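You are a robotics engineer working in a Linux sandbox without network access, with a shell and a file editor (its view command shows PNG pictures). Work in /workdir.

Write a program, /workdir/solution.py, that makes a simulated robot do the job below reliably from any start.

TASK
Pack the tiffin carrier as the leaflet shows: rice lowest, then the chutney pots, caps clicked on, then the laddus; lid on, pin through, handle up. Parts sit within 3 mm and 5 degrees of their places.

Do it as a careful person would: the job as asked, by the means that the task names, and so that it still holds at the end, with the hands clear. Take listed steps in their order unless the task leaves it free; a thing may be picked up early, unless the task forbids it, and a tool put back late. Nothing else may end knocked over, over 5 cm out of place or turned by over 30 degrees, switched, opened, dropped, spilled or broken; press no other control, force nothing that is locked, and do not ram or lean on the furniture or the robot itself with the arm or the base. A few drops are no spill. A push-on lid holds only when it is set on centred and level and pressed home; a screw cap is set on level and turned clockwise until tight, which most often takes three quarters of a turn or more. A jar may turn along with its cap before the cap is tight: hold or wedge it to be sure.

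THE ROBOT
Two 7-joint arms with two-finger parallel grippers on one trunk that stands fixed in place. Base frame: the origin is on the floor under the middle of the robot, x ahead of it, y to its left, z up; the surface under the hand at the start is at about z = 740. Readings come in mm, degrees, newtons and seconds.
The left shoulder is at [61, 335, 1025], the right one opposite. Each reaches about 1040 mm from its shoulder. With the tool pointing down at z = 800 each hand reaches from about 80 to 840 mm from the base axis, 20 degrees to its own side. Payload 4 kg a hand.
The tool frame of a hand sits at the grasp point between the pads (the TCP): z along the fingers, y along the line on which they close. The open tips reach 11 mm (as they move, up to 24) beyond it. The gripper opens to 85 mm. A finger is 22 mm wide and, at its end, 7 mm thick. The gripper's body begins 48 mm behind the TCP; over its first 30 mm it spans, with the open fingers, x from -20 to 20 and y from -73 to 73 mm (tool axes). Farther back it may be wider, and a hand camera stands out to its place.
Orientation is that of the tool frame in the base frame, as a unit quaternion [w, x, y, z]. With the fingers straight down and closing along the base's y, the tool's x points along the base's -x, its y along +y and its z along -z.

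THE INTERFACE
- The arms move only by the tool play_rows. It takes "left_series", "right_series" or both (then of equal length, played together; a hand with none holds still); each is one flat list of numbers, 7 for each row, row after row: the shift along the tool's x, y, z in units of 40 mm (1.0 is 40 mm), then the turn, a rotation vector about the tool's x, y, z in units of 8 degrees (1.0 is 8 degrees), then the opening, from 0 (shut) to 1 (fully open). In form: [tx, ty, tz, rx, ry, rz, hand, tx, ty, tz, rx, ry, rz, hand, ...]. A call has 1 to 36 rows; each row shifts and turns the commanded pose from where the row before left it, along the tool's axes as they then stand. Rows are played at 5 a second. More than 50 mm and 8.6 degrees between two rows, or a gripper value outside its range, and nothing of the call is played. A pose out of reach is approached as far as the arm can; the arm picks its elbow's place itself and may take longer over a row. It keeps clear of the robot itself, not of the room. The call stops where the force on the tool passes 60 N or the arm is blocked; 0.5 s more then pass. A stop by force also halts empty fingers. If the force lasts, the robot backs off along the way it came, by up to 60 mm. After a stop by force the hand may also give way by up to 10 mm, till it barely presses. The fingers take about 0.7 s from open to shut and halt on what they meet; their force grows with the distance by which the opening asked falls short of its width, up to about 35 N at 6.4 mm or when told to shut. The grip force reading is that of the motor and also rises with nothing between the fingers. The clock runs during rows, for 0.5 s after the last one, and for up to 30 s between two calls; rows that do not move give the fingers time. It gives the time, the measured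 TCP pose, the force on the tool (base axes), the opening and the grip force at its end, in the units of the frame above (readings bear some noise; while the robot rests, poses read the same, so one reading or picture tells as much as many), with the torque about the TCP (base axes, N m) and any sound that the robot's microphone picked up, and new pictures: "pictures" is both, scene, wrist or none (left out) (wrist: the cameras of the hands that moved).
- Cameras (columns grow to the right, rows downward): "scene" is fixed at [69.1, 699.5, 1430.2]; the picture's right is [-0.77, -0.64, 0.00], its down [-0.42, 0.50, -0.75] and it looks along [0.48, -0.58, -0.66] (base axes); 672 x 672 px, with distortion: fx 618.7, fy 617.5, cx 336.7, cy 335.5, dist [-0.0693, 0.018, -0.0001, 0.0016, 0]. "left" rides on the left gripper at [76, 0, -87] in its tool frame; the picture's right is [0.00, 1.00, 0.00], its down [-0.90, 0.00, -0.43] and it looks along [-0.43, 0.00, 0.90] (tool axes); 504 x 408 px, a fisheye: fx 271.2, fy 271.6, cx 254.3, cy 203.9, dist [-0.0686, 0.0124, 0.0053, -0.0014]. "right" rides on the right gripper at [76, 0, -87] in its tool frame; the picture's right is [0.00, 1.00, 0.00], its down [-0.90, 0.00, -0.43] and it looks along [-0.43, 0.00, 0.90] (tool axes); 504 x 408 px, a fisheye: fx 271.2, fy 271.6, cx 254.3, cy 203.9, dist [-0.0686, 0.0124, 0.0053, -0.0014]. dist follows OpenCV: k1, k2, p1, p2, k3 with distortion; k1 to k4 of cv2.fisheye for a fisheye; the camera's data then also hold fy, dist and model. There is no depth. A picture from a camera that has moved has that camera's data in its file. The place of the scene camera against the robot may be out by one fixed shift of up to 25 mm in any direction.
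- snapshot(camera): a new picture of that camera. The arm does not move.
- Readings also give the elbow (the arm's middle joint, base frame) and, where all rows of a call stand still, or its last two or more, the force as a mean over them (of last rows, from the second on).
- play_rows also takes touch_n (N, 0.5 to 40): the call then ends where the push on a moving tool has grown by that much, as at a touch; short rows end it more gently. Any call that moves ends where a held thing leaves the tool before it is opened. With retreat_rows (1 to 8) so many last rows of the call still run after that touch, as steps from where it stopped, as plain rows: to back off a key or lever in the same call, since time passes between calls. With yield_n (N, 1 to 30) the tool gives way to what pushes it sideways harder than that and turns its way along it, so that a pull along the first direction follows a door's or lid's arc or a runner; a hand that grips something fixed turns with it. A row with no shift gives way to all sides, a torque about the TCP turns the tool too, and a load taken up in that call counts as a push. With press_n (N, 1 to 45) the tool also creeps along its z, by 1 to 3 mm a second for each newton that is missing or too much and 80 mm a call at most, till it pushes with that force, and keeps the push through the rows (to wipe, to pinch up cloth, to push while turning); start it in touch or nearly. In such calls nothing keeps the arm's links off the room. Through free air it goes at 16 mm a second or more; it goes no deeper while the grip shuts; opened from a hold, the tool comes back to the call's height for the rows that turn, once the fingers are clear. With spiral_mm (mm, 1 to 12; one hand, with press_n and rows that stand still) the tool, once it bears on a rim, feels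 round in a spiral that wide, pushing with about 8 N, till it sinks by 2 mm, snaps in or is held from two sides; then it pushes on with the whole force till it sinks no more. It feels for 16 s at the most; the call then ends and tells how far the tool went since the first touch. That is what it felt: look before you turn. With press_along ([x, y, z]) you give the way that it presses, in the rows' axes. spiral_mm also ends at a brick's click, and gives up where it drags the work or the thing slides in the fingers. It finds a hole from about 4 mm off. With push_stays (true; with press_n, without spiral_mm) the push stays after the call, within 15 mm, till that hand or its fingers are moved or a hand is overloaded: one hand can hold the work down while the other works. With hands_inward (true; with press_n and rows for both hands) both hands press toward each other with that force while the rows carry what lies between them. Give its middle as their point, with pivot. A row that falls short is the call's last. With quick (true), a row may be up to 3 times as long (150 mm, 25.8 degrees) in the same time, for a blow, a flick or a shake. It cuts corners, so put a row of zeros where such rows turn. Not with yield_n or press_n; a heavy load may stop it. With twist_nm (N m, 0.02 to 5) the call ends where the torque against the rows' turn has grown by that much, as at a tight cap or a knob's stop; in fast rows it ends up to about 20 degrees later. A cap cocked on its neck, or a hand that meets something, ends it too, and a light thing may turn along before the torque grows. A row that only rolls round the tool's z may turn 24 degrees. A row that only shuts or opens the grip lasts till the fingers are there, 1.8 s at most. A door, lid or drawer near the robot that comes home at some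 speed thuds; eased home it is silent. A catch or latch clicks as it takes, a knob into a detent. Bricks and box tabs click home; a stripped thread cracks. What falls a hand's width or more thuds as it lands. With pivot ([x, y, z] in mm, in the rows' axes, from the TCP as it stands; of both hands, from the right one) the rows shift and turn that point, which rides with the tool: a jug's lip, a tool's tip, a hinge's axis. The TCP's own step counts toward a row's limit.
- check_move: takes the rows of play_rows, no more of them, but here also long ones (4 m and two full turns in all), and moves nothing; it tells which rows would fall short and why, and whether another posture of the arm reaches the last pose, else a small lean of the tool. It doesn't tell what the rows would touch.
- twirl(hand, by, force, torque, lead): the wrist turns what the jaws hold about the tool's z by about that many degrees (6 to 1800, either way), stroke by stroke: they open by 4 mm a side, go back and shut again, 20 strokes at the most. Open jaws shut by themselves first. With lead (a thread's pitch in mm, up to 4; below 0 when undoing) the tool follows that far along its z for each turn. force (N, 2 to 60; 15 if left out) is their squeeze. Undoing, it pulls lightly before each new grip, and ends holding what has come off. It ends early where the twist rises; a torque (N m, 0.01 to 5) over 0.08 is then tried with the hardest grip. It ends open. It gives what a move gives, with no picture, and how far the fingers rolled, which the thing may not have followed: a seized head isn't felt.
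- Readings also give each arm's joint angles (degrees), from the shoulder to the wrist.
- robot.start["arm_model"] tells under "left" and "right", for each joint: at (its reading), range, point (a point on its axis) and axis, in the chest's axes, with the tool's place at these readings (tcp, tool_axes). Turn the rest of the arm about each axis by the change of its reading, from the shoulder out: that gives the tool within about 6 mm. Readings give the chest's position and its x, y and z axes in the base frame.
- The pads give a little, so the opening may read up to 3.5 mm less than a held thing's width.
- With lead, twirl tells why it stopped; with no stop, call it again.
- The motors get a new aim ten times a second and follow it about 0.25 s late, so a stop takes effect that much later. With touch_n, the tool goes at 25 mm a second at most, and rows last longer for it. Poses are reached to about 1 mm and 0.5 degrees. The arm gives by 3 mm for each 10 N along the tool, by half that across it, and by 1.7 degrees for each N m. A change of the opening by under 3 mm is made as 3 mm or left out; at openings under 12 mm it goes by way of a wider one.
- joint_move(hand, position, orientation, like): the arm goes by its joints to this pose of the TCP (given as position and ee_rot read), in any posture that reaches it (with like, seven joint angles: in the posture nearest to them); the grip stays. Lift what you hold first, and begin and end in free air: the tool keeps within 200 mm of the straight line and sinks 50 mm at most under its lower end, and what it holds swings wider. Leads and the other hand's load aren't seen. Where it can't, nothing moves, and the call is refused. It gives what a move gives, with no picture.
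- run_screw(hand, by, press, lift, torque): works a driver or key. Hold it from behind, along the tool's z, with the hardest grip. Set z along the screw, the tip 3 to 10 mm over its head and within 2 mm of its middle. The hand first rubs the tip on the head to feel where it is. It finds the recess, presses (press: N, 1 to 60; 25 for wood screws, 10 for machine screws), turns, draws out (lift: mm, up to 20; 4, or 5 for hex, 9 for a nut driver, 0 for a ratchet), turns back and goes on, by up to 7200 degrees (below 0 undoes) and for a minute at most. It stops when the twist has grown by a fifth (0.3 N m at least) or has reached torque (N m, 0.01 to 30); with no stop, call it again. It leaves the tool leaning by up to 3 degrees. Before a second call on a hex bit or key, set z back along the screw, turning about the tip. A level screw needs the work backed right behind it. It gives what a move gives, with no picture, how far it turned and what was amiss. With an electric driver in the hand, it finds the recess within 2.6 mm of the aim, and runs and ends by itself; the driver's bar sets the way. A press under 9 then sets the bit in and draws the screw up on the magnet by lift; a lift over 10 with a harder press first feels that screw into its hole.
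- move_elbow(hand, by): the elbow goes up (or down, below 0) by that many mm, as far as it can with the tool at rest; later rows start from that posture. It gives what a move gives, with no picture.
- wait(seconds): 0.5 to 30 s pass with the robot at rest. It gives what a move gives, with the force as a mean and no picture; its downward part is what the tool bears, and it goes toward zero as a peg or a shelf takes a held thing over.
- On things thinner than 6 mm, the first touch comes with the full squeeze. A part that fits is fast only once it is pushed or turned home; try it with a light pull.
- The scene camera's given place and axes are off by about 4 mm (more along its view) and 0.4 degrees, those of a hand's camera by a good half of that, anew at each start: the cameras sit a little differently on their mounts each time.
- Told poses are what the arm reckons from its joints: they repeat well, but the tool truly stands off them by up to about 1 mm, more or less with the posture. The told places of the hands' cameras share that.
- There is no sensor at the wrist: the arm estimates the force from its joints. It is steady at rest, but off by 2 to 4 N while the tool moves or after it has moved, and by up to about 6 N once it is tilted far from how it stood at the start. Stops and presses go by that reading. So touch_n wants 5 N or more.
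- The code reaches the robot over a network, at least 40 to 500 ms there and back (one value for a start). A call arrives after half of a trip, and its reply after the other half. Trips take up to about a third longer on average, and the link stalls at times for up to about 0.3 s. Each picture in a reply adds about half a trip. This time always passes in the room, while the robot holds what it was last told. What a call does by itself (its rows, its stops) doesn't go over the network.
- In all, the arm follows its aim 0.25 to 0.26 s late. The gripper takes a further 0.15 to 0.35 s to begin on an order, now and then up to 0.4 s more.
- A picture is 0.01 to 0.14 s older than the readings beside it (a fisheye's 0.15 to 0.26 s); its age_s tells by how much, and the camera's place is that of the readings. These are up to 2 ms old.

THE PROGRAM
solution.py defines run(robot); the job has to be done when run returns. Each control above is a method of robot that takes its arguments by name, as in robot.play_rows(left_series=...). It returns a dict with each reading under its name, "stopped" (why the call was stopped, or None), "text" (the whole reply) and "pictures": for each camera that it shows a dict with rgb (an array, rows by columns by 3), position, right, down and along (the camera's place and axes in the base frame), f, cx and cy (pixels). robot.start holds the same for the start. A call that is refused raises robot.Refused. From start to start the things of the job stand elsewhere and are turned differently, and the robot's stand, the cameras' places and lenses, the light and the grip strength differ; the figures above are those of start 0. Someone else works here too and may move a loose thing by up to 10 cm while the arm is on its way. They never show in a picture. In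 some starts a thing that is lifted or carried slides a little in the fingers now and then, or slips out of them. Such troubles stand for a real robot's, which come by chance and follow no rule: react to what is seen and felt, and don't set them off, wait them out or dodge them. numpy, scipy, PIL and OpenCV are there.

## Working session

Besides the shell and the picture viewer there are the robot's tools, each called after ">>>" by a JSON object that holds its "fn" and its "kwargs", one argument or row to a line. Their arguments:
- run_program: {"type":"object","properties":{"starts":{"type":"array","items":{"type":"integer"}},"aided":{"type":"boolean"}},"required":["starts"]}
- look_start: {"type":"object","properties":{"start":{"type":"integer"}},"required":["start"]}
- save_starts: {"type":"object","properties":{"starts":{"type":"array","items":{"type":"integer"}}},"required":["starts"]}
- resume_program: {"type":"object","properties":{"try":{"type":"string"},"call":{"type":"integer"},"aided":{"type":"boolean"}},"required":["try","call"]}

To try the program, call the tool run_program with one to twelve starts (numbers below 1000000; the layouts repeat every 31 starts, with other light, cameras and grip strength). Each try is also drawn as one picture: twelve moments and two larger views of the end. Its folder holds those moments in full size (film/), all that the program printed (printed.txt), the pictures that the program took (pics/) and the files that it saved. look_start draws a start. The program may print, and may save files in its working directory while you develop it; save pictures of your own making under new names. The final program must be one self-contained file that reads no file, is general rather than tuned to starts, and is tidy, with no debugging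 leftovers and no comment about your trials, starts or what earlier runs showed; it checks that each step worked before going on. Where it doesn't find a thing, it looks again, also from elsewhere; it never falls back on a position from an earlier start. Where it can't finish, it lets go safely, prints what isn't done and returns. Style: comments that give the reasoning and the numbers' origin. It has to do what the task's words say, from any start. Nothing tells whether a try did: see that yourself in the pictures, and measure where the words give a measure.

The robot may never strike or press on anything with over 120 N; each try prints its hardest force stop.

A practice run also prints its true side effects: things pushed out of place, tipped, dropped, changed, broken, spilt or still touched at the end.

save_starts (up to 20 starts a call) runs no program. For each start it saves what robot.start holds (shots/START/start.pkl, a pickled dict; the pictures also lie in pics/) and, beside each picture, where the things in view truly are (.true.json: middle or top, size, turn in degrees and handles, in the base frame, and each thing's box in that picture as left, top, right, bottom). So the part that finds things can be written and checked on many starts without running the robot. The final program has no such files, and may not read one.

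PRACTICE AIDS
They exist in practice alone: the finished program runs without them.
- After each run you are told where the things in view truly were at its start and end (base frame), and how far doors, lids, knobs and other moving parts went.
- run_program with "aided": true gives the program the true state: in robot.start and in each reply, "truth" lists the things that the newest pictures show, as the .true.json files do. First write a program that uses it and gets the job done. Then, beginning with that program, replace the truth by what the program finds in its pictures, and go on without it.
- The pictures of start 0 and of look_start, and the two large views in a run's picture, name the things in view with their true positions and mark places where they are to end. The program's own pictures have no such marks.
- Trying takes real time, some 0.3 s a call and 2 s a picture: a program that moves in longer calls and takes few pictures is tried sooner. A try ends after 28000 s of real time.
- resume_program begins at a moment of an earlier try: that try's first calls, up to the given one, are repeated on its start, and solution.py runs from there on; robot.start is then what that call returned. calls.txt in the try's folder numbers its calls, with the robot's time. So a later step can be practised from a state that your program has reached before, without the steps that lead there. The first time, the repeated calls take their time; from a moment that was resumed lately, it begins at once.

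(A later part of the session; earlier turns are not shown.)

```bash
cd /workdir/dev; cat s3.py
```

```text
# ----------------------------------------------------------------- cameras

# Colours as log(R/G) and log(B/G), less those of the table's green; measured on the things.
COLOURS = dict(table=(0, 0), grey=(0.29, 0.11), blue=(-0.4, 0.6), green=(-0.13, -0.6), rice=(0.4, -0.63),
               orange=(0.8, -1.2), red=(1.2, -0.2), wood=(0.68, -0.3))


class View:
    """A picture from a hand's fisheye camera, with the tool's pose and opening."""

    def __init__(self, picture, tool, width, mount, mount_error):
        self.rgb, self.tool, self.width = np.asarray(picture["rgb"]), tool, width
        u, _, vt = np.linalg.svd(np.array([picture[k] for k in ("right", "down", "along")], float).T)
        # The camera's place is counted from the tool's, so that what is seen fits the arm's readings.
        self.told = Pose(tool.out(mount), u @ vt)
        self.focal = np.array([picture["f"], picture["fy"]], float)
        self.centre = np.array([picture["cx"], picture["cy"]], float)
        self.k = np.array(picture["dist"], float)
        self.edge_maps = {}
        self.correct(mount_error)

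    def correct(self, error):
        """Puts the camera off its told pose by a shift and a turn in its own axes."""
        self.camera = self.told @ Pose(error[:3], turn(error[3:], 1))

    def lens(self, t2):
        k = self.k
        return 1 + t2 * (k[0] + t2 * (k[1] + t2 * (k[2] + t2 * k[3])))

    def project(self, points):
        q = self.camera.into(points)
        r = np.hypot(q[..., 0], q[..., 1]) + 1e-9
        t = np.minimum(np.arctan2(r, q[..., 2]), 1.5)
        return q[..., :2] * (t * self.lens(t * t) / r)[..., None] * self.focal + self.centre

    def hit(self, pixels, z):
        """Where the pixels' rays meet the level z."""
        d = (np.asarray(pixels, float) - self.centre) / self.focal
        t = bent = np.linalg.norm(d, axis=-1) + 1e-12
        for _ in range(8):
            t = bent / self.lens(t * t)
        rays = np.concatenate([d * (np.sin(t) / bent)[..., None], np.cos(t)[..., None]], -1) @ self.camera.R.T
        return self.camera.p + rays * ((z - self.camera.p[2]) / np.minimum(rays[..., 2], -1e-3))[..., None]

    def blank(self, mask, points):
        """Clears the mask where the convex body with these corners is seen."""
        cv2.fillConvexPoly(mask, cv2.convexHull(np.int32(np.round(self.project(points)))), 0)

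    @cached_property
    def shown(self):
        """1 where the picture shows the room, 0 on the hand and outside the lens's circle."""
        rows, columns = self.rgb.shape[:2]
        v, u = np.mgrid[:rows, :columns]
        mask = np.float32(np.hypot(u - columns / 2, v - rows / 2) < 0.545 * columns)
        mask[int(0.86 * rows):] = 0  # the palm
        mask[:2] = mask[:, :2] = mask[:, -2:] = 0
        corners = np.array(list(product((-1, 1), repeat=3)))
        for block in hand_blocks(round(self.width)):
            points = block[0] + corners @ block[1:]
            if points[:, 2].max() > -47:
                self.blank(mask, self.tool.out(points))
        return cv2.erode(mask, np.ones((3, 3)))

    def hide(self, points):
        """Leaves the convex body with these corners out of all that follows."""
        self.blank(self.shown, points)
        self.edge_maps.clear()

    @cached_property
    def tones(self):
        """Per pixel log(R/G), log(B/G) and log(G), less those of the table's green.

        Taking the table as the zero removes the light's and the camera's cast.
        """
        logs = np.log(cv2.GaussianBlur(self.rgb.astype(np.float32), (0, 0), 0.6) + 6)
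        tones = np.dstack([logs[..., 0] - logs[..., 1], logs[..., 2] - logs[..., 1], logs[..., 1]])
        sample = tones[(self.shown > 0) & (tones[..., 2] > 3.3)][::5]
        zero = np.array([-0.33, -0.19, 4.3])  # the table under white light
        for radius in (0.2, 0.12, 0.08, 0.08):
            near = sample[np.hypot(*(sample[:, :2] - zero[:2]).T) < radius]
            if len(near) > 200:
                zero = np.median(near, 0)
        return (tones - zero).astype(np.float32)

    @cached_property
    def shares(self):
        """For each colour, how surely (0 to 1) each pixel has it rather than another."""
        odds = {name: np.exp(-np.minimum(self.off(name) ** 2, 2) / 0.04) for name in COLOURS}
        total = sum(odds.values())
        return {name: value / total for name, value in odds.items()}

    def off(self, colour):
        u, v = COLOURS[colour]
        return np.hypot(self.tones[..., 0] - u, self.tones[..., 1] - v)

    def edges(self, colour, blur):
        """Per pixel the edge's strength (up to 1) and doubled direction, as a vector.

        Doubling makes dark-to-light and light-to-dark alike, as mirroring
        steel needs, and lets a pattern's edges cancel. With a colour, only
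        the borders of that colour count.
        """
        if (colour, blur) not in self.edge_maps:
            if blur:
                field = cv2.GaussianBlur(self.edges(colour, 0), (0, 0), blur) * np.hypot(1, blur / 1.3)
            else:
                image = self.tones
                if colour:
                    tint = np.float32(COLOURS[colour])
                    image = np.clip(image[..., :2] @ tint / (0.6 * tint @ tint), 0, 1) * 1.5
                dx, dy = (np.atleast_3d(cv2.Scharr(image, -1, *order, scale=1 / 32)) for order in ((1, 0), (0, 1)))
                field = np.dstack([(dx * dx - dy * dy).sum(2), 2 * (dx * dy).sum(2)])
                size = np.linalg.norm(field, axis=2) ** 0.5 + 1e-6
                field *= (self.shown / size / (size + 0.2))[..., None]  # the table's mottling stays under 0.05
            self.edge_maps[colour, blur] = np.float32(field)
        return self.edge_maps[colour, blur]

    def sample(self, image, points):
        return values(image, self.project(points))


def values(image, pixels):
    """The image's values at an array of pixels; 0 outside."""
    shape = pixels.shape[:-1]
    found = cv2.remap(image, np.float32(pixels).reshape(-1, shape[-1], 2), None, cv2.INTER_LINEAR)
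    return found.reshape(shape + image.shape[2:])


def level_grid(low, high, step, z):
    """Points of a level rectangle, indexed [x, y]."""
    xs, ys = (np.arange(low[i], high[i] + step / 2, step) for i in (0, 1))
    return np.stack(np.broadcast_arrays(xs[:, None], ys[None, :], z), -1)


def vertex(before, at, after):
    """Where the parabola through three samples peaks, from the middle one."""
    return np.clip(0.5 * (before - after) / np.minimum(before - 2 * at + after, -1e-9), -1, 1)


def calibrate(views):
    """Finds how a hand's camera sits off its told pose, and corrects the views.

    The table's mottling must lie at the same place from every side, so
    patches of it are matched between the views. Returns None if too few match.
    """
    step, half, reach = 1.25, 16, 9
    middle = np.mean([v.tool.p for v in views], 0)
    grid = level_grid(middle - 300, middle + 300, step, TABLE)
    maps = []
    for v in views:
        tones = v.sample(v.tones, grid)
        plain = (np.hypot(tones[..., 0], tones[..., 1]) < 0.17) & (v.sample(v.shown, grid) > 0.99)
        grain = cv2.GaussianBlur(tones[..., 2], (0, 0), 0.9) - cv2.GaussianBlur(tones[..., 2], (0, 0), 4)
        maps.append((grain, cv2.blur(np.float32(plain), (2 * half + 9,) * 2) > 0.99))
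    pairs, wide = [], half + reach
    for a, b in combinations(range(len(views)), 2):
        spots, shifted = [], []
        for i, j in product(range(wide, len(grid) - wide - 1, half), repeat=2):
            if not (maps[a][1][i, j] and maps[b][1][i, j]):
                continue
            fit = cv2.matchTemplate(maps[b][0][i - wide:i + wide + 1, j - wide:j + wide + 1],
                                    maps[a][0][i - half:i + half + 1, j - half:j + half + 1], cv2.TM_CCOEFF_NORMED)
            k, m = np.unravel_index(fit.argmax(), fit.shape)
            if fit[k, m] > 0.45 and 0 < k < 2 * reach and 0 < m < 2 * reach:
                shift = np.array([k + vertex(*fit[k - 1:k + 2, m]), m + vertex(*fit[k, m - 1:m + 2]), reach]) - reach
                spots.append(grid[i, j])
                shifted.append(grid[i, j] + step * shift)
        if len(spots) >= 8:
            pairs.append([(views[n], views[n].project(p)) for n, p in ((a, spots), (b, shifted))])
    if len(pairs) < 3:
        return None

    def misfit(x):
        for v in views:
            v.correct(x[:6])
        gaps = []
        for pair in pairs:
            # The arm's own errors make the table seem to slope a little: x[6:], in mm per m.
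            ends = [v.hit(px, TABLE + (v.hit(px, TABLE) - middle)[:, :2] @ x[6:] / 1000) for v, px in pair]
            # Gaps count in proportion to the cameras' height, or a lower camera would always fit better.
            height = np.mean([v.camera.p[2] for v, _ in pair]) - TABLE
            gaps.append((ends[0] - ends[1])[:, :2].ravel() * 350 / height * min(1, 5 / len(ends[0]) ** 0.5))
        # The mounts are out by some 2 mm and 0.25 degrees; that settles what the table leaves open.
        return np.concatenate([*gaps, x[:3] / 2, x[3:6] / 0.25, x[6:] / 1.5])

    fit = least_squares(misfit, np.zeros(8), loss="soft_l1", f_scale=0.4, bounds=(-8, 8))
    misfit(fit.x)
    return fit.x[:6]


# ---------------------------------------------------------------- outlines

def edge(points, tangents, rounding=0.0, wall=0.0):
    """An outline's rows: point, tangent, radius of the rounding about it, height of a wall under it."""
    return np.column_stack([points, tangents, np.full((len(points), 2), (rounding, wall))])


def ring(radius, z, count, **shape):
    around = np.arange(count) * 360 / count
    return edge(polar(radius, around, z), polar(1, around + 90), **shape)


def rod(points, radius):
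    along = unit(np.gradient(points, axis=0))
    return np.vstack([edge(points, along, radius), edge(points, -along, radius)])


def contour(outline, pose, camera):
    """The outline's points as seen from the camera's place, and their tangents."""
    points, tangents = pose.out(outline[:, :3]), outline[:, 3:6] @ pose.R.T
    rays = points - camera
    outward = unit(np.cross(rays, tangents))
    radius, wall = outline[:, 6:7], outline[:, 7:8]
    radius = radius / np.sqrt(np.maximum(1 - radius ** 2 / (rays ** 2).sum(1, keepdims=True), 0.1))
    return points + radius * outward - wall * pose.R[:, 2] * (outward @ pose.R[:, 2:] < 0), tangents


def evidence(outline, colour, pose, views, moves=np.zeros((1, 6)), grain=0.0):
    """The summed edge strength along the outline for each small move, and how many points are in view.

    A move is a shift and a turn about the pose's place; `grain` blurs by that many mm.
    """
    total, count = np.zeros(len(moves)), 0
    for v in views:
        points, tangents = contour(outline, pose, v.camera.p)
        pixels = v.project(points)
        seen = values(v.shown, pixels) > 0.99
        if not seen.any():
            continue
        points, (x, y) = points[seen], unit(v.project(points + tangents) - pixels)[seen].T
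        blur = grain * v.focal[0] / np.linalg.norm(points.mean(0) - v.camera.p)
        moved = points + moves[:, None, :3] + np.cross(np.radians(moves[:, None, 3:]), points - pose.p)
        found = v.sample(v.edges(colour, int(2 ** np.round(np.log2(blur + 1e-6)))), moved)
        total += found[..., 0] @ (y * y - x * x) - found[..., 1] @ (2 * x * y)
        count += len(points)
    return total, count


def fit_outline(outline, colour, pose, views, freedoms):
    """The pose that puts the outline on the pictures' edges, and their mean strength there.

    Each freedom is a move (see `evidence`) as large as may be needed. They
    are tried on ever finer grids; a small cost keeps what isn't seen as it was.
    """
    freedoms = np.array(freedoms, float)
    across = (41, 15, 9, 5, 5)[len(freedoms) - 1]
    grid = np.array(list(product(np.linspace(-1, 1, across), repeat=len(freedoms))))
    lever = np.radians(np.linalg.norm(outline[:, :3], axis=1).mean() / 2)
    reach = np.linalg.norm(freedoms * (1, 1, 1, lever, lever, lever), axis=1).max()
    span, gone = 1.0, np.zeros(len(freedoms))
    while span * reach > 0.25:
        step = 2 * span / (across - 1)
        total, _ = evidence(outline, colour, pose, views, span * grid @ freedoms, 0.5 * step * reach)
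        best = span * grid[np.argmax(total - ((gone + span * grid) ** 2).sum(1))]
        move = best @ freedoms
        pose, gone, span = Pose(pose.p + move[:3], turn(move[3:], 1) @ pose.R), gone + best, 1.3 * step
    total, count = evidence(outline, colour, pose, views)
    return pose, total[0] / max(count, len(outline) / 4)


def shifts(size, *axes):
    return [(*size * axis, 0, 0, 0) for axis in axes]


def turns(size, *axes):
    return [(0, 0, 0, *size * axis) for axis in axes]
```

```bash
cd /workdir/dev; cat s4.py
```

```text
# ------------------------------------------------------------------ things
# All sizes were measured on the things, in pictures and by the fingers' opening.

FLOOR, PITCH = 2.6, 50.0   # the lowest tier's foot stands this high, each next one by PITCH higher
TIER_FLOOR = 6.4           # a tier's floor over its foot
CAP_SEAT = 22.0            # a clicked cap's foot over its pot's
FRAME_TOP, HOLE_Z, HINGE_Z, UPRIGHT_X = 207.0, 188.5, 200.5, 73.0
HANDLE_REACH, FOLDED, RAISED = 99.7, -10.0, 90.0
PIN_TIP, PIN_HEAD, PIN_SLOPE = 195.5, 8.3, 1.55  # tip from the head's middle, head's radius, slope as it lies


def handle_line(degrees, raised):
    """Points of the handle's arch in frame axes, the handle raised from level by an angle."""
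    x, y, _ = polar(1, np.asarray(degrees, float)).T
    return np.outer(79 * x, X) + np.outer(HANDLE_REACH * y ** 0.71, turn(X, raised) @ Y) + HINGE_Z * Z


def handle_outline(raised):
    wire = np.concatenate([np.arange(1, 10, 1.5), np.arange(11, 68, 3)])
    return np.vstack([rod(handle_line(wire, raised), 1.9), rod(handle_line(180 - wire, raised), 1.9),
                      rod(handle_line(np.arange(74, 107, 4), raised), 5.5)])


def hoop(radius, x, count):
    """A ring about the x axis."""
    return ring(radius, x, count)[:, (2, 0, 1, 5, 3, 4, 6, 7)]


def pin_outline():
    """The pin's origin is the middle of its head, its x towards the tip."""
    return np.vstack([rod(np.outer(np.linspace(-10, 10, 10), X), PIN_HEAD),
                      rod(np.outer(np.linspace(18, PIN_TIP - 4, 36), X), 2.4),
                      *(hoop(PIN_HEAD - 0.5, x, 24) for x in (-12.5, 12.5))])


# `colour` fills the outline; `border` is the colour whose border the outline follows (None: any edge).
Kind = namedtuple("Kind", "count radius height outline colour border")
KINDS = {
    "frame": Kind(1, 71, 8, ring(71.7, 7.5, 96), None, None),
    "rice tier": Kind(1, 69, 55, ring(69.5, 54, 96), "rice", None),
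    "lid": Kind(1, 69, 30, ring(69.6, 6.5, 96), None, None),
    "tier": Kind(2, 69, 55, ring(69.5, 54, 96), None, None),
    "laddu": Kind(4, 20.5, 40, ring(0, 22.3, 48, rounding=19.3), "orange", "orange"),
    "cap": Kind(3, 26.5, 11, ring(27, 11, 48, wall=10), "blue", "blue"),
    "red pot": Kind(1, 23, 30, ring(22.5, 29, 48), "red", "red"),
    "green pot": Kind(1, 23, 30, ring(22.5, 29, 48), "green", "green"),
    "white pot": Kind(1, 23, 30, ring(22.5, 29, 48), "grey", None),
    "pin": Kind(1, PIN_HEAD, PIN_HEAD, pin_outline(), "red", None),
}
SURE = 0.25  # mean edge strength: a true outline has 0.4 to 0.65, a chance one under 0.2


class Thing:
    """A loose thing; its pose is that of the middle of its foot."""

    sure, tilt, is_round = SURE, 0, True

    def __init__(self, name, pose):
        self.name, self.kind, self.pose = name, KINDS[name], pose
        self.shape = name.split()[-1]
        self.outline, self.strength = self.kind.outline, 0.0

    def fit(self, views, freedoms):
        """Moves the thing to where the views show it. Returns whether they do."""
        pose, self.strength = fit_outline(self.outline, self.kind.border, self.pose, views, freedoms)
        if self.strength > self.sure:
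            self.pose = pose
        return self.strength > self.sure

    def refit(self, views, by):
        return self.fit(views, shifts(by, X, Y))

    def still_there(self, view):
        """Whether a poor view, as one in the hand's shade, shows the thing where it is thought to be."""
        strength = fit_outline(self.outline, self.kind.border, self.pose, [view], shifts(3, X, Y))[1]
        return strength > 0.6 * self.sure or not self.in_view(view)

    def recheck(self, view):
        """Finds the thing where it has been put."""
        return self.refit([view], 7)

    def in_view(self, view, share=0.3):
        return view.sample(view.shown, contour(self.outline, self.pose, view.camera.p)[0]).mean() > share

    def locate(self, views):
        """Finds the whole pose from a rough place."""
        return self.refit(views, 8)

    def posts(self):
        steps = {"laddu": ((27, 20.5), (35, 16), (40, 9)), "lid": ((13, 69), (30, 14))}
        return placed(self.pose, np.array([(0, 0, *step) for step in
                                           steps.get(self.name, [(self.kind.height, self.kind.radius)])]))

    def underside(self):
        """Balls, in the thing's own axes, that stand for it while it is carried."""
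        return np.array([(*p, 0) for p in polar(self.kind.radius, np.arange(0, 360, 10))])

    def hollowness(self, views, radius, depth):
        """The edge strength where a floor this far below the top meets the far wall."""
        floor, found = ring(radius, self.kind.height - depth, 48), np.zeros(2)
        for v in views:
            far = floor[floor[:, :3] @ self.pose.R.T @ unit(flat(self.pose.p - v.camera.p)) > 0.6 * radius]
            total, count = evidence(far, None, self.pose, [v], np.array(shifts(0.5, *np.outer(range(-2, 4), Z))))
            found += total.max(), count
        return found[0] / max(found[1], 1)

    def best_of(self, poses, views):
        self.pose = max(poses, key=lambda pose: evidence(self.outline, None, pose, views, grain=2)[0][0])


class Fallen(Thing):
    """A small thing that lies upside down, or on its side with its top towards +x.

    Its pose is that of the table under its middle.
    """

    # On its side: its tilt, and the height of its middle.
    LYING = {"pot": (90, 22.5), "cap": (90, 26.5), "laddu": (71, 19.3)}

    def __init__(self, name, pose, upside_down=False):
        super().__init__(name, pose)
        tilt, self.middle = self.LYING[self.shape]
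        self.tilt, self.is_round = 180 if upside_down else tilt, upside_down
        if self.shape == "pot":
            self.kind = self.kind._replace(border=None)
        if self.tilt == 90:
            # Only the upper arcs of its ends show well; a pot's foot is 1 mm the smaller.
            half = self.kind.height / 2
            ends = np.vstack([hoop(self.middle, half, 44), hoop(self.middle - (self.shape == "pot"), -half, 44)])
            self.outline = ends[ends[:, 2] > 0.4 * self.middle] + self.middle * np.eye(8)[2]
            self.kind = self.kind._replace(radius=np.hypot(self.middle, half), height=2 * self.middle, border=None)


class Frame(Thing):
    """The carrier's frame with what is stacked in it: up to three tiers, then the lid."""

    sure = 0.22  # of an upright's rounded edges only the outer side shows
    is_round = False

    def __init__(self, name, pose, stacked=0, raised=FOLDED):
        super().__init__(name, pose)
        self.stack(stacked, raised)

    def stack(self, stacked, raised=FOLDED):
        self.stacked, self.raised = stacked, raised
        top = KINDS[("frame", "tier", "tier", "tier", "lid")[stacked]]
        foot = FLOOR + PITCH * (stacked - 1) if stacked else 0
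        self.rim, self.top = top.outline + np.eye(8)[2] * foot, foot + top.height
        heights = np.linspace(max(self.top, 100), FRAME_TOP - 5, 8)
        sides = [edge(np.outer(heights, Z) + (x * UPRIGHT_X, y * 9.7, 0), np.tile(s * Z, (8, 1)), 1.6)
                 for x, y, s in product((-1, 1), repeat=3)]
        # A tier may stand 2 mm off the middle, so only the frame's own parts tell its pose.
        self.outline = np.vstack([handle_outline(raised), *sides, self.rim[:0 if stacked else None]])

    def refit(self, views, by):
        return self.fit(views, shifts(by, X, Y) + turns(0.8 * by, Z))

    def locate(self, views):
        middle = fit_outline(self.rim, None, self.pose, views, shifts(8, X, Y))[0].p
        self.best_of([standing(middle, yaw) for yaw in range(0, 360, 3)], views)
        return self.refit(views, 4)

    def holds(self, thing, place, view):
        """Where, in frame axes, a view from above shows a thing that is to stand near the place; or None."""
        thing.pose = self.pose @ standing(place, 180)
        if not (thing.in_view(view, 0.6) and thing.recheck(view)):
            return None
        # Shade and mirror images at the tier's wall shift the outlines by up to 1 mm along the radius.
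        scale = {"pot": 0.97, "cap": 0.98, "laddu": 1.015}.get(thing.shape, 1)
        return self.pose.into(thing.pose.p) * (scale, scale, 1)

    def find_handle(self, view):
        angles = np.arange(FOLDED, RAISED + 10)
        strengths = [evidence(handle_outline(a), None, self.pose, [view], grain=1)[0][0] for a in angles]
        self.stack(self.stacked, angles[np.argmax(strengths)])

    def tipping(self, view):
        """The degrees by which the full carrier is tipped away from a camera on its +x side, going by its seams."""
        seams = np.vstack([rod(polar(69, np.arange(-75, 76, 5), z), 1.5) for z in np.arange(4) * PITCH + 6.6])
        x, y, _ = self.pose.R.T
        about_far_edge = (*np.cross(np.radians(9) * y, 71 * x), *9 * y)
        pose, _ = fit_outline(seams, None, self.pose, [view], shifts(3, y) + [about_far_edge])
        return -turn_vector(pose.R @ self.pose.R.T) @ y

    def posts(self):
        """The top tier is an open ring, so the fingers may go into it."""
        arch = handle_line(np.arange(1, 180, 2.5), self.raised)
        thick = np.where(np.abs(arch[:, :1]) < 28, 5.5, 2)
        rows = [np.hstack([arch + thick * Z, thick]),
                [(x * UPRIGHT_X, y, FRAME_TOP, 1.6) for x in (-1, 1) for y in np.linspace(-9.5, 9.5, 7)],
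                [(*point, 1.2) for point in polar(68, np.arange(0, 360, 3), self.rim[0, 2] + 1)]]
        if self.stacked == 4:
            rows.append([(0, 0, self.top, 14), (0, 0, self.top - 18, 62)])
        return placed(self.pose, np.vstack(rows))


class Pin(Thing):
    """The locking pin, which may lie flat or with one end up on something."""

    is_round = False

    @staticmethod
    def lying(p, yaw, slope=PIN_SLOPE, z=PIN_HEAD):
        return Pose(at_height(p, TABLE + z), turn(Z, yaw) @ turn(Y, slope))

    @property
    def is_flat(self):
        return np.all(self.pose.out([0 * X, PIN_TIP * X])[:, 2] - TABLE < (PIN_HEAD + 3, 7))

    def refit(self, views, by):
        return self.fit(views, shifts(by, X, Y) + turns(0.5 * by, Z))

    def recheck(self, view):
        """In the frame the shaft's edges don't tell how far in it is; the end of the head's red top does."""
        top = self.pose.out(level_grid((-24, -3), (8, 3), 0.25, PIN_HEAD - 1.5))  # it hangs 1.5 mm low in the holes
        red = view.sample(view.shares["red"], top).mean(1)
        end = np.argmax(red > red.max() / 2) * 0.25 - 24 - 1  # the head's dark edge takes 1 mm
        self.pose = self.pose.moved((end + 12.5) * self.pose.R[:, 0])
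        return red.max() > 0.3 and self.still_there(view)

    def locate(self, views):
        self.best_of([self.lying(self.pose.p, yaw, s, 14) for yaw in range(0, 360, 2) for s in (3, -4)], views)
        for size in (8, 3):
            freedoms = shifts(size, X, Y, Z) + turns(size / 2, Z, self.pose.R[:, 1])
            self.pose = fit_outline(self.outline, None, self.pose, views, freedoms)[0]
        if self.is_flat:
            self.pose = self.lying(self.pose.p, self.pose.yaw)
        return self.refit(views, 3)

    def posts(self):
        line = self.pose.out(np.outer(np.arange(-6, PIN_TIP, 6), X))
        thick = np.where(np.arange(len(line))[:, None] < 3, PIN_HEAD + 1, 3)
        return np.hstack([line + thick * Z, thick])

    def underside(self):
        return np.array([(x, 0, 0, PIN_HEAD if x < 12 else 2.5) for x in np.arange(-6, PIN_TIP, 6)])


class TableMap:
    """The table seen from above, put together from several views."""

    STEP = 3.0

    def __init__(self, views):
        self.views, self.levels = views, {}
        self.grid = level_grid((0, -1150), (1200, 900), self.STEP, TABLE)
        self.bare = self.level(0)["table"]
        self.on_table = np.zeros(self.bare.shape, np.uint8)
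        cells = cv2.findNonZero(cv2.erode(np.uint8(self.bare > 0.5), self.disc(9)))
        if cells is None:
            raise Trouble("the table is not to be seen")
        cv2.fillConvexPoly(self.on_table, cv2.convexHull(cells), 1)

    def level(self, z):
        """For each colour, how surely each spot at a height has it. Slanting views count less."""
        z = 8 * round(z / 8)
        if z not in self.levels:
            points, total, weights = self.grid + z * Z, 0, 1e-3
            for v in self.views:
                pixels = v.project(points)
                weight = values(v.shown, pixels) * np.float32(unit(v.camera.p - points)[..., 2] - 0.45).clip(0)
                total, weights = total + weight * [values(v.shares[c], pixels) for c in COLOURS], weights + weight
            self.levels[z] = dict(zip(COLOURS, total / weights))
        return self.levels[z]

    def forget_pictures(self):
        """Frees some 300 MB once all is found."""
        for view in self.views:
            view.edge_maps.clear()
        self.views, self.levels = [], {}

    def cells(self, points):
        """The map's index of each point."""
        steps = np.round((points[..., :2] - self.grid[0, 0, :2]) / self.STEP).astype(int)
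        return tuple(np.clip(steps[..., i], 0, self.bare.shape[i] - 1) for i in (0, 1))

    def disc(self, outer, inner=-1.0):
        cells = int(outer / self.STEP)
        far = self.STEP * np.hypot(*np.mgrid[-cells:cells + 1, -cells:cells + 1])
        return np.uint8((far <= outer) & (far > inner))

    def mean(self, image, outer, inner=-1.0):
        kernel = self.disc(outer, inner)
        return cv2.filter2D(image, -1, kernel / kernel.sum())

    def spots(self, kind, z):
        """Places where a patch of the kind's size and colour lies at a height within bare table, best first."""
        share = self.level(z)
        inside = share[kind.colour] if kind.colour else 1 - share["table"]
        around = 1 - inside if kind is KINDS["pin"] else share["table"]
        match = self.mean(inside, 0.85 * kind.radius) * self.mean(around, kind.radius + 12, kind.radius + 3) ** 2
        peaks = (match * self.on_table > 0.12) & (match == cv2.dilate(match, self.disc(kind.radius + 6)))
        return [(self.grid[peaks][i], match[peaks][i]) for i in np.argsort(-match[peaks])[:kind.count + 6]]

    def patch(self, image, least_width):
        """The cells of the largest patch on the table that is at least this wide, or None."""
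        mask = cv2.morphologyEx(np.uint8(image * self.on_table > 0.6), cv2.MORPH_OPEN, np.ones([least_width // 3] * 2))
        count, labels, stats, _ = cv2.connectedComponentsWithStats(mask)
        return np.float32(self.grid[labels == 1 + stats[1:, 4].argmax()][:, :2]) if count > 1 else None

    def rest_posts(self, things):
        """The pin's rest: a board of 140 x 40 x 8 with notched blocks, 24 high, at its ends."""
        wood = sum(self.level(8)[colour] for colour in ("wood", "orange", "red"))
        for thing in things:
            if thing.shape != "pin":
                wood[np.linalg.norm(self.grid - thing.pose.p, axis=2) < thing.kind.radius + 8] = 0
        cells = self.patch(cv2.morphologyEx(wood, cv2.MORPH_CLOSE, self.disc(9)), 21)  # the pin may lie across it
        if cells is None:
            return np.zeros((0, 4))
        middle, sides, angle = cv2.minAreaRect(cells)
        rest = standing((*middle, TABLE), angle + 90 * (sides[1] > sides[0]))
        return placed(rest, np.array([(x, y, 25 if abs(x) > 50 else 8, 7) for x in range(-64, 65, 8) for y in (-14, 0, 14)]))

    def leaflet_posts(self):
        """The leaflet: from its foot, the long side towards the robot, it rises at 61 degrees to 270 mm."""
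        cells = self.patch(self.bare < 0.25, 45)
        if cells is None:
            return np.zeros((0, 4))
        corners = cv2.approxPolyDP(cv2.convexHull(cells), 6, True)[:, 0]
        a, b = min(zip(corners, np.roll(corners, 1, 0)),
                   key=lambda side: np.linalg.norm(side[0] + side[1]) / 2 - min(apart(*side), 350))
        leaflet = standing((*a, TABLE), heading(a - b) + 90)
        behind, along = ((cells - a) @ leaflet.R[:2, :2]).T
        foot = along[behind < 40]
        return placed(leaflet, np.array([(x, y, min(1.8 * x + 8, 275), 9) for x in range(6, 170, 12)
                                         for y in np.linspace(foot.min(), foot.max(), 36)]))


def find_things(table, wanted, stacked, raised):
    """The wanted things (names with their counts) that the map's views show."""
    found = []
    for name, kind in KINDS.items():
        make, z = Thing, kind.outline[0, 2]
        if name == "frame":
            make = partial(Frame, stacked=stacked, raised=raised)
            z = make(name, standing(Z)).rim[0, 2]
        elif name == "pin":
            make, z = Pin, 16
        candidates = []
        for p, match in table.spots(kind, z) if wanted[name] else ():
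            thing = make(name, standing(p))
            # The pin alone may lie over another thing, but its head can't be the red pot.
            if all(apart(p, other.pose.p) > other.kind.radius + thing.kind.radius - 10 for other in found) \
                    and thing.locate(table.views):
                candidates.append((thing.strength * match ** 0.5, thing))
        for _, thing in sorted(candidates, key=lambda c: -c[0]):
            same = [other for other in found if other.name == name]
            if len(same) < wanted[name] and all(apart(thing.pose.p, o.pose.p) > 30 for o in same):
                found.append(thing)
    return found


def examine(name, p, views):
    """A small thing near a place as close views show it, upright or fallen; None if it isn't there."""
    thing = Thing(name, standing(p))

    def shows_its_colour():
        inside = level_grid(thing.pose.p - 10, thing.pose.p + 10, 4, TABLE + 20)
        return max(v.sample(v.shares[thing.kind.colour], inside).mean() for v in views) > 0.4

    if name == "laddu":
        if not (thing.refit(views, 10) and shows_its_colour()):
            return None
        # Only on its side does it show the white cup above its middle, on a quarter of this ring.
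        normals = polar(0.88, np.arange(0, 360, 10), 0.48)
        points, white, weights = thing.pose.p + 21 * Z + 18 * normals, 0, 1e-6
        for v in views:
            weight = ((unit(v.camera.p - points) * normals).sum(1) - 0.3).clip(0) * v.sample(v.shown, points)
            white, weights = white + weight * (v.sample(v.tones, points)[:, 1] > -0.5), weights + weight
        cup = flat(white / weights @ normals) / len(normals)
        return Fallen(name, standing(thing.pose.p, heading(-cup))) if np.linalg.norm(cup) > 0.1 else thing
    over, sides = Fallen(name, thing.pose, upside_down=True), [Fallen(name, standing(p, a)) for a in range(0, 360, 20)]
    over.refit(views, 10)
    for side in sides:
        side.fit(views, shifts(10, X, Y) + turns(12, Z))
    best = max([over, *sides], key=lambda fallen: fallen.strength)
    if best is not over or best.strength < SURE:
        return best if best.strength > SURE else None
    # A cap's top gives under 0.2 and its inside over 0.5; a pot's foot under 0.05 and its chutney over 0.12.
    if over.hollowness(views, 25, 9.5) > 0.33 if name == "cap" else over.hollowness(views, 21, 9) < 0.08:
        return over
    thing.pose = over.pose
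    return thing if shows_its_colour() else None
```

```bash
cd /workdir/dev; cat s5.py
```

```text
# ---------------------------------------------------------------- planning

Step = namedtuple("Step", "name place")                      # the place of the thing's foot, in frame axes
Hold = namedtuple("Hold", "tool opening width release")      # the tool's pose in the thing's axes; openings
Fitting = namedtuple("Fitting", "hold place entry")          # a way into the frame: from place + entry to place
Stand = namedtuple("Stand", "arm thing hold pose slant")     # a thing's pose at which an arm can take or leave it

POT_SLOTS = {"green pot": 90, "red pot": 210, "white pot": 330}  # as in the leaflet's view from above
STEPS = [Step("rice tier", FLOOR * Z), Step("tier", (FLOOR + PITCH) * Z),
         *(Step(name, polar(36.5, slot, FLOOR + PITCH + TIER_FLOOR)) for name, slot in POT_SLOTS.items()),
         *(Step("cap", polar(36.5, slot, FLOOR + PITCH + TIER_FLOOR + CAP_SEAT)) for slot in POT_SLOTS.values()),
         Step("tier", (FLOOR + 2 * PITCH) * Z),
         *(Step("laddu", polar(40, slot, FLOOR + 2 * PITCH + TIER_FLOOR)) for slot in (45, 135, 225, 315)),
         Step("lid", (FLOOR + 3 * PITCH) * Z), Step("pin", np.array([91.5, 0, HOLE_Z]))]

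# The point that the pads close on, how far it lies behind their tips, the
# opening on the way in, the thing's width there, and the opening to let go.
GRIPS = {"tier": ((0, 67.3, 42), 13, 26, 3.5, 18), "lid": ((0, 0, 25), 8, 50, 27, 45),
         "pot": ((0, 0, 22), 7, 64, 46, 51), "cap": ((0, 0, 8), 3.6, 72, 52.5, 58),
         "laddu": ((0, 0, 20), 8, 60, 39, 46), "frame": ((UPRIGHT_X, -15, 188), 13, 24, 3, 20)}
PAD = 11.0  # half a pad's width


def make_hold(point, R, depth, opening, width, release):
    """The hold is raised as far as it takes to keep the fingers 1.2 mm off the table."""
    tool = tips_at(point + depth * R[:, 2], R, width)
    lowest = tool.out(hand_balls(round(width))[:, :3])[:, 2].min()
    return Hold(tool.moved(max(1.2 - lowest, 0) * Z), opening, width, release)


def round_hold(shape, lean, side=1):
    point, *sizes = GRIPS[shape]
    return make_hold(np.multiply(point, (1, side, 1)), pointing_down(0, lean), *sizes)


def pin_hold(pin, along, yaw, lean, roll=0):
    """A hold on the head or, further along, on the shaft; the roll is about the pin."""
    pose, depth = pin.pose.moved(-TABLE * Z), 4 if pin.is_flat else 7  # a propped pin's height is 2 mm in doubt
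    sizes = (30, 16.6, 28) if along < 12 else (15, 4.6, 15)
    hold = make_hold(pose.out(along * X), turn(Z, pose.yaw) @ turn(X, roll) @ pointing_down(yaw, lean), depth, *sizes)
    return hold._replace(tool=pose.inverse() @ hold.tool)


def table_holds(thing):
    """Holds for moving a thing about on the table, the surest first."""
    shape = thing.shape
    if 0 < thing.tilt < 180:
        return [make_hold(Fallen.LYING[shape][1] * Z, pointing_down(yaw, lean), PAD, *GRIPS[shape][2:])
                for lean in (0, -15, 15, -30) for yaw in (0, 180)]
    if shape == "frame":
        # An upright's faces are pinched beside the handle's hinge.
        point, *sizes = GRIPS[shape]
        return [make_hold(np.add(np.multiply(point, (x, 1, 1)), 0.2 * lean * Y), turn(X, lean) @ pointing_down(yaw), *sizes)
                for lean in (0, 20) for x in (1, -1) for yaw in (90, 270)]
    if shape == "pin":
        # A pin that lies far off and across the arm can only be reached with a roll, which the head is too low for.
        ways = [way for way in product((0, 30, 75, 120), (0, 15, -15, 28, -28, 40, -40), (0, 10, -10, 20, -20))
                if way[0] or not way[2]]
        ways.sort(key=lambda way: way[0] / 3 + abs(way[1]) / 2 + 2 * abs(way[2]))
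        return [pin_hold(thing, along, yaw, lean, roll) for along, lean, roll in ways for yaw in (0, 180)]
    return [round_hold(shape, lean, side) for lean in (0, -15, -25, 15, -35, 25, -42)
            for side in ((1, -1) if shape == "tier" else (1,))]


def strokes(thing, hold):
    """Pairs of tool poses, in a fallen thing's axes, between which the hand turns it upright.

    Near the table the hand can lean from -50 to 40 degrees, so a stroke makes
    a quarter turn. Leaning pads reach 16 mm below their middle, which is
    therefore kept 17 mm from the face that is down before or after the stroke.
    """
    half, side = KINDS[thing.name].height / 2, np.sign(hold.tool.R[1, 1])
    level = 22.3 if thing.shape == "laddu" else 17
    beside, middle = max(17 - half, 0) * X, thing.middle * Z
    ways = [(level * Z, middle - beside), (middle + beside, level * Z)][thing.tilt < 180:]
    leans = side * min(thing.tilt, 90) * np.array([-0.5, 0.5]) - 5
    axes = [pointing_down(90 - 90 * side, lean) for lean in leans]
    return [[tips_at(point + PAD * R[:, 2], R, hold.width) for point, R in zip(way, axes)] for way in ways]


def fittings(step):
    """The ways to bring the step's thing to its place, the roomiest first.

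    They were found by testing the hand's shape against the frame, the tier
    and the neighbours; each leaves 3 mm or more. Fingers close along the
    tier's wall, and the wrist leans to the middle to miss the uprights.
    """
    shape, slot = step.name.split()[-1], heading(step.place)
    if shape == "pin":
        # The lean keeps the hand behind the head and off the upright.
        entry = (UPRIGHT_X + 14 + PIN_TIP - step.place[0]) * X
        return [Fitting(pin_hold(Pin("pin", Pin.lying(Z, 0)), -4, 0, 30), standing(step.place, 180), entry)]
    if shape == "tier":
        # Held on the side away from the handle, with the camera towards one upright or the other.
        ways = [(90 + side * (90 - yaw), lean, side) for side in (-1, 1)
                for yaw, lean in ((12, 0), (-8, -15), (-15, -25), (22, 15), (-28, -35), (25, 25))]
    elif shape == "lid":
        ways = [(yaw, lean, 1) for lean in (0, -15, -25, -35) for yaw in range(0, 360, 45)]
    elif shape == "laddu":
        skew = -8 * np.sign(step.place[0] * step.place[1])
        ways = [(slot + 180 + skew / 2, -20, 1), (slot + 180 + skew, -11, 1), (slot + skew, 11, 1)]
    elif step.place[1] > 0:
        ways = [(slot, 6, 1), (slot + 180, -15, 1), (slot + 180, -25, 1)]
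    else:
        ways = [(slot + 180, lean, 1) for lean in (-15, -10, -22)]
    return [Fitting(round_hold(shape, lean, side), standing(step.place, yaw), (FRAME_TOP + 10 - step.place[2]) * Z)
            for yaw, lean, side in ways]


FITTINGS = [fittings(step) for step in STEPS]


def fitting_ease(arm, frame_pose, fitting):
    tool = fitting.place @ fitting.hold.tool
    return min(arm.ease(frame_pose @ tool), arm.ease(frame_pose @ tool.moved(fitting.entry)))


def handle_grasp(frame_pose, R, raised):
    """The pads hold the handle's 11 mm grip 9 mm behind their tips."""
    return frame_pose @ tips_at(handle_line([90], raised)[0] + 9 * R[:, 2], R, 11)


def handle_ways(arms, frame_pose):
    """Arms and tool axes (in frame axes) that can swing the handle up, the most upright first."""
    for (roll, lean), arm, yaw in product(((0, 0), (20, 0), (-20, 0), (0, 20), (0, -20)), arms, (0, 180)):
        R = turn(X, roll) @ pointing_down(yaw, lean)
        if all(arm.ease(handle_grasp(frame_pose, R, raised).moved(over * Z)) > 1
               for raised, over in ((FOLDED, 0), (FOLDED, 45), (40, 0), (RAISED, 20))):
            yield arm, R


class Scene:
    """What stands on the table, and where the arms can take and leave things."""

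    def __init__(self, table, things, arms, setbacks):
        self.table, self.arms, self.fresh = table, arms, True
        self.setbacks = setbacks  # how often the present step has failed
        self.least_room = 3 if setbacks < 4 else 0.5  # the obstacles' shapes have some margin of their own
        self.frame = next(t for t in things if t.name == "frame")
        self.loose = [t for t in things if t is not self.frame]
        self.goal = None  # the frame's pose to be, while it has yet to be put there
        self.fixtures = [posts for posts in (table.rest_posts(things), table.leaflet_posts()) if len(posts)]
        self.odd = []     # places where something small lies that is not known yet

    def obstacles(self, *but):
        odd = [np.array([(*at_height(p, TABLE + 53), 30)]) for p in self.odd]
        return self.fixtures + odd + [t.posts() for t in (self.frame, *self.loose) if t not in but]

    def mark_odd_spots(self):
        spots = self.table.spots(KINDS["white pot"]._replace(count=30, colour=None), 24)
        self.odd = [p for p, _ in spots if clearance(np.array([(*p, 0)]), self.obstacles()) > 10][:5]

    def check_around(self, thing, view):
        """A neighbour that has left its place may now stand in the hand's way."""
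        for other in () if self.fresh else self.loose:
            if other is not thing and apart(other.pose.p, thing.pose.p) < 170 + other.kind.radius \
                    and other.in_view(view, 0.6) and not other.refit([view], 4):
                inside = other.pose.out(other.outline[:, :3] * (0.7, 0.7, 1))
                if view.sample(view.shares["table"], inside).mean() > 0.2:
                    raise Trouble(f"the {other.name} has been moved")

    def top(self, thing):
        """The TCP's height for carrying the thing. The frame need only clear the tiers, the pin's tip the leaflet."""
        return {"frame": TABLE + 272, "pin": TABLE + 310}.get(thing.shape, CRUISE)

    def room(self, stand, obstacles):
        """The least gap on the way up from a stand. What the load starts on or beside doesn't count."""
        arm, thing, hold = stand[:3]
        load = placed(hold.tool.inverse(), thing.underside())
        least = 20
        for n, pose in enumerate(arm.ascent(stand.pose @ hold.tool, stand.slant, self.top(thing))):
            least = min(least, clearance(arm.balls(pose, hold.opening), obstacles))
            if n > 2:
                least = min(least, clearance(placed(pose, load), obstacles) + 2)
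            if least < self.least_room:
                break
        return least

    def best_stand(self, stands, enough=12):
        """The first of the stands with enough room, else the roomiest that will do, else None."""
        best, most = None, self.least_room
        for stand in stands:
            for slant in (False, True)[:1 + (stand.hold.tool.R[2, 2] > -0.99)]:
                room = self.room(stand._replace(slant=slant), self.obstacles(stand.thing))
                if room > most:
                    best, most = stand._replace(slant=slant), room + 1
                if room >= enough:
                    return best
        return best

    @staticmethod
    def stands(arm, thing, hold, pose, least=1):
        """The stands within reach for a thing at a pose, the easiest first. Round things may be taken from any side."""
        poses = [standing(pose.p, yaw) for yaw in range(0, 360, 12)] if thing.is_round else [pose]
        rated = [(arm.ease(pose @ hold.tool), n) for n, pose in enumerate(poses)]
        return [Stand(arm, thing, hold, poses[n], False) for ease, n in sorted(rated, reverse=True) if ease > least]

    def in_turn(self, ways):
        """After every second setback, the next of the ways comes first."""
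        first = self.setbacks // 2 % len(ways)
        return ways[first:] + ways[:first]

    def usable(self, number):
        return [(arm, fitting) for fitting in self.in_turn(FITTINGS[number]) for arm in self.arms
                if fitting_ease(arm, self.goal or self.frame.pose, fitting) > 0]

    def direct_way(self, number, places):
        """A stand at one of the places (thing, pose) and a fitting that go together, or None."""
        options = [(fitting, stand) for arm, fitting in self.usable(number)
                   for thing, pose in places for stand in self.stands(arm, thing, fitting.hold, pose)]
        stand = self.best_stand(stand for _, stand in options)
        return stand and (stand, next(f for f, s in options if s.hold is stand.hold))

    def gaps(self, obstacles):
        """For each cell of the table's map, its distance to the nearest obstacle or edge."""
        free = self.table.on_table.copy()
        for x, y, _, radius in chain(*obstacles):
            row, column = self.table.cells(np.array([x, y]))
            cv2.circle(free, (int(column), int(row)), int(radius / self.table.STEP), 0, -1)
        return cv2.distanceTransform(free, cv2.DIST_L2, 5) * self.table.STEP

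    def free_poses(self, thing, arm, kept=()):
        """Poses for the thing on free table, roomy ones in the arm's easy reach first."""
        # The hand needs 150 mm round the frame's middle.
        frame = np.array([(*pose.p, 150) for pose in (self.frame.pose, self.goal) if pose])
        gaps = self.gaps([*self.obstacles(thing), frame, *kept])
        points, rated = self.table.grid[::7, ::7][gaps[::7, ::7] > thing.kind.radius + 12], []
        inside = np.minimum(self.gaps([])[self.table.cells(points)], 130)  # from the edge, what falls could roll off
        for yaw in (0,) if thing.is_round else range(0, 360, 30):
            balls = placed(standing(0 * Z, yaw), thing.underside())
            gap = (gaps[self.table.cells(points[:, None] + balls[:, :3])] - balls[:, 3]).min(1)
            merit = np.minimum(gap, 50) + inside / 4 - np.linalg.norm(points - self.frame.pose.p, axis=1) / 100 \
                - np.abs(np.linalg.norm(flat(points - arm.shoulder), axis=1) - 500) / 8
            rated += [(m, p, yaw) for m, p, g in zip(merit, points, gap) if g > 12]
        rated.sort(key=lambda r: -r[0])
        return ((Pin.lying if thing.shape == "pin" else standing)(p, yaw) for _, p, yaw in rated)

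    def free_stand(self, arm, thing, hold, near, kept=(), then=None):
        """Where the arm can leave a thing that it holds, near an arm and fit for the step `then`, or None."""
        for pose in islice(self.free_poses(thing, near, kept), 150):
            stand = self.best_stand(self.stands(arm, thing, hold, pose)[:5])
            if stand and (then is None or self.direct_way(then, [(thing, pose)])):
                return stand

    def any_stand(self, thing, eases=(1, -3)):
        """A stand to take the thing at all, if need be near the arm's true limits, which lie at an ease of -6."""
        for least in eases:
            stand = self.best_stand((stand for hold in table_holds(thing) for arm in self.in_turn(self.arms)
                                     for stand in self.stands(arm, thing, hold, thing.pose, least)), enough=8)
            if stand:
                return stand

    def can_turn(self, stand):
        """Whether the arm has reach and room to turn a fallen thing upright at the stand."""
        arm, thing, hold = stand[:3]
        ends = [stand.pose @ tool for stroke in strokes(thing, hold) for tool in stroke]
        poses = ends + [stand.pose @ hold.tool, arm.drawn_in(ends[-1].lifted_to(CRUISE))]
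        return all(arm.ease(pose) > 2 for pose in poses[:-1]) and arm.ease(poses[-1]) > -1 \
            and all(clearance(arm.balls(pose, hold.opening), self.obstacles(thing)) > 10 for pose in poses)

    def way_upright(self, thing):
        """Stands to take a fallen thing and to turn it upright, or None."""
        take = self.any_stand(thing)
        for pose in islice(self.free_poses(thing, take.arm), 3000) if take else ():
            leave = self.best_stand(filter(self.can_turn, self.stands(take.arm, thing, take.hold, pose)))
            if leave:
                return take, leave

    def way_aside(self, thing, kept=(), then=None):
        """Stands to take a thing and to leave it on free table, or None."""
        take = self.any_stand(thing)
        packers = [arm for arm, _ in self.usable(then)] if then is not None else []
        if take:
            near = packers[0] if packers and take.arm not in packers else take.arm
            leave = self.free_stand(take.arm, thing, take.hold, near, kept, then)
            return leave and (take, leave)

    def suits(self, frame_pose, least):
        """Whether all steps can be done with the frame there, each by the arm on its things' side."""
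        for step, ways in zip(STEPS, FITTINGS):
            big = KINDS[step.name].radius > 50
            alike = [t.pose.p for t in self.loose if (t.kind.radius > 50) == big] or [frame_pose.p]
            arm = min(self.arms, key=lambda a: apart(a.shoulder, np.mean(alike, 0)))
            if not any(fitting_ease(arm, frame_pose, fitting) > least for fitting in ways):
                return False
        return any(handle_ways(self.arms, frame_pose))

    def in_the_way(self, p):
        return [t for t in self.loose if clearance(np.array([(*p, 71)]), [t.posts()]) < 12]

    def shuts_in(self, frame_pose, things):
        """Whether the filled frame at a pose would keep the hands from one of the things, as beside the leaflet."""
        alone = copy(self)
        alone.frame, alone.loose = Frame("frame", frame_pose, 3), []
        alone.fixtures = self.fixtures + [alone.frame.posts() + (0, 0, 6, 6)]
        return any(apart(t.pose.p, frame_pose.p) < 220 and not alone.any_stand(t, (2,)) for t in things)

    def frame_goal(self):
        """The pose for the frame that suits all steps and takes the least work."""
        here, gaps = self.frame.pose, self.gaps(self.fixtures)
        points = np.vstack([here.p, self.table.grid[::5, ::5][gaps[::5, ::5] > 78]])
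        cost = np.linalg.norm(points - here.p, axis=1) / 100
        for thing in self.loose:
            posts = thing.posts()
            gap = (cdist(points[:, :2], posts[:, :2]) - posts[:, 3]).min(1) - 71
            # Things in the way must be moved first, and near ones are hard to take.
            cost += (gap < 12) * (6 if thing.kind.radius > 50 else 3) + np.clip((60 - gap) / 30, 0, 1.6)
        yaws = here.yaw + np.array(sorted(range(-180, 180, 10), key=abs))
        for p in points[np.argsort(cost)]:
            # No fitting for the slots nearest to the arm reaches further than 660 mm.
            if min(apart(p, arm.shoulder) for arm in self.arms) < 660:
                staying = [t for t in self.loose if t not in self.in_the_way(p)]
                for pose in islice((standing(p, yaw) for yaw in yaws if self.suits(standing(p, yaw), 4)), 0, None, 3):
                    if not self.shuts_in(pose, staying):
                        return pose
        raise Trouble("there is no place for the frame within reach")

    def frame_way(self, goal):
        """Stands to take the frame and leave it at the goal, or turned as near to that as one hold allows."""
        takes = [self.best_stand(self.stands(arm, self.frame, hold, self.frame.pose))
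                 for hold in table_holds(self.frame) for arm in self.arms]
        for short in sorted(range(-150, 180, 30), key=abs):
            for take in filter(None, takes):
                leave = self.best_stand(self.stands(take.arm, self.frame, take.hold, standing(goal.p, goal.yaw + short)))
                if leave:
                    return take, leave
        raise Trouble("the frame can't be reached")
```

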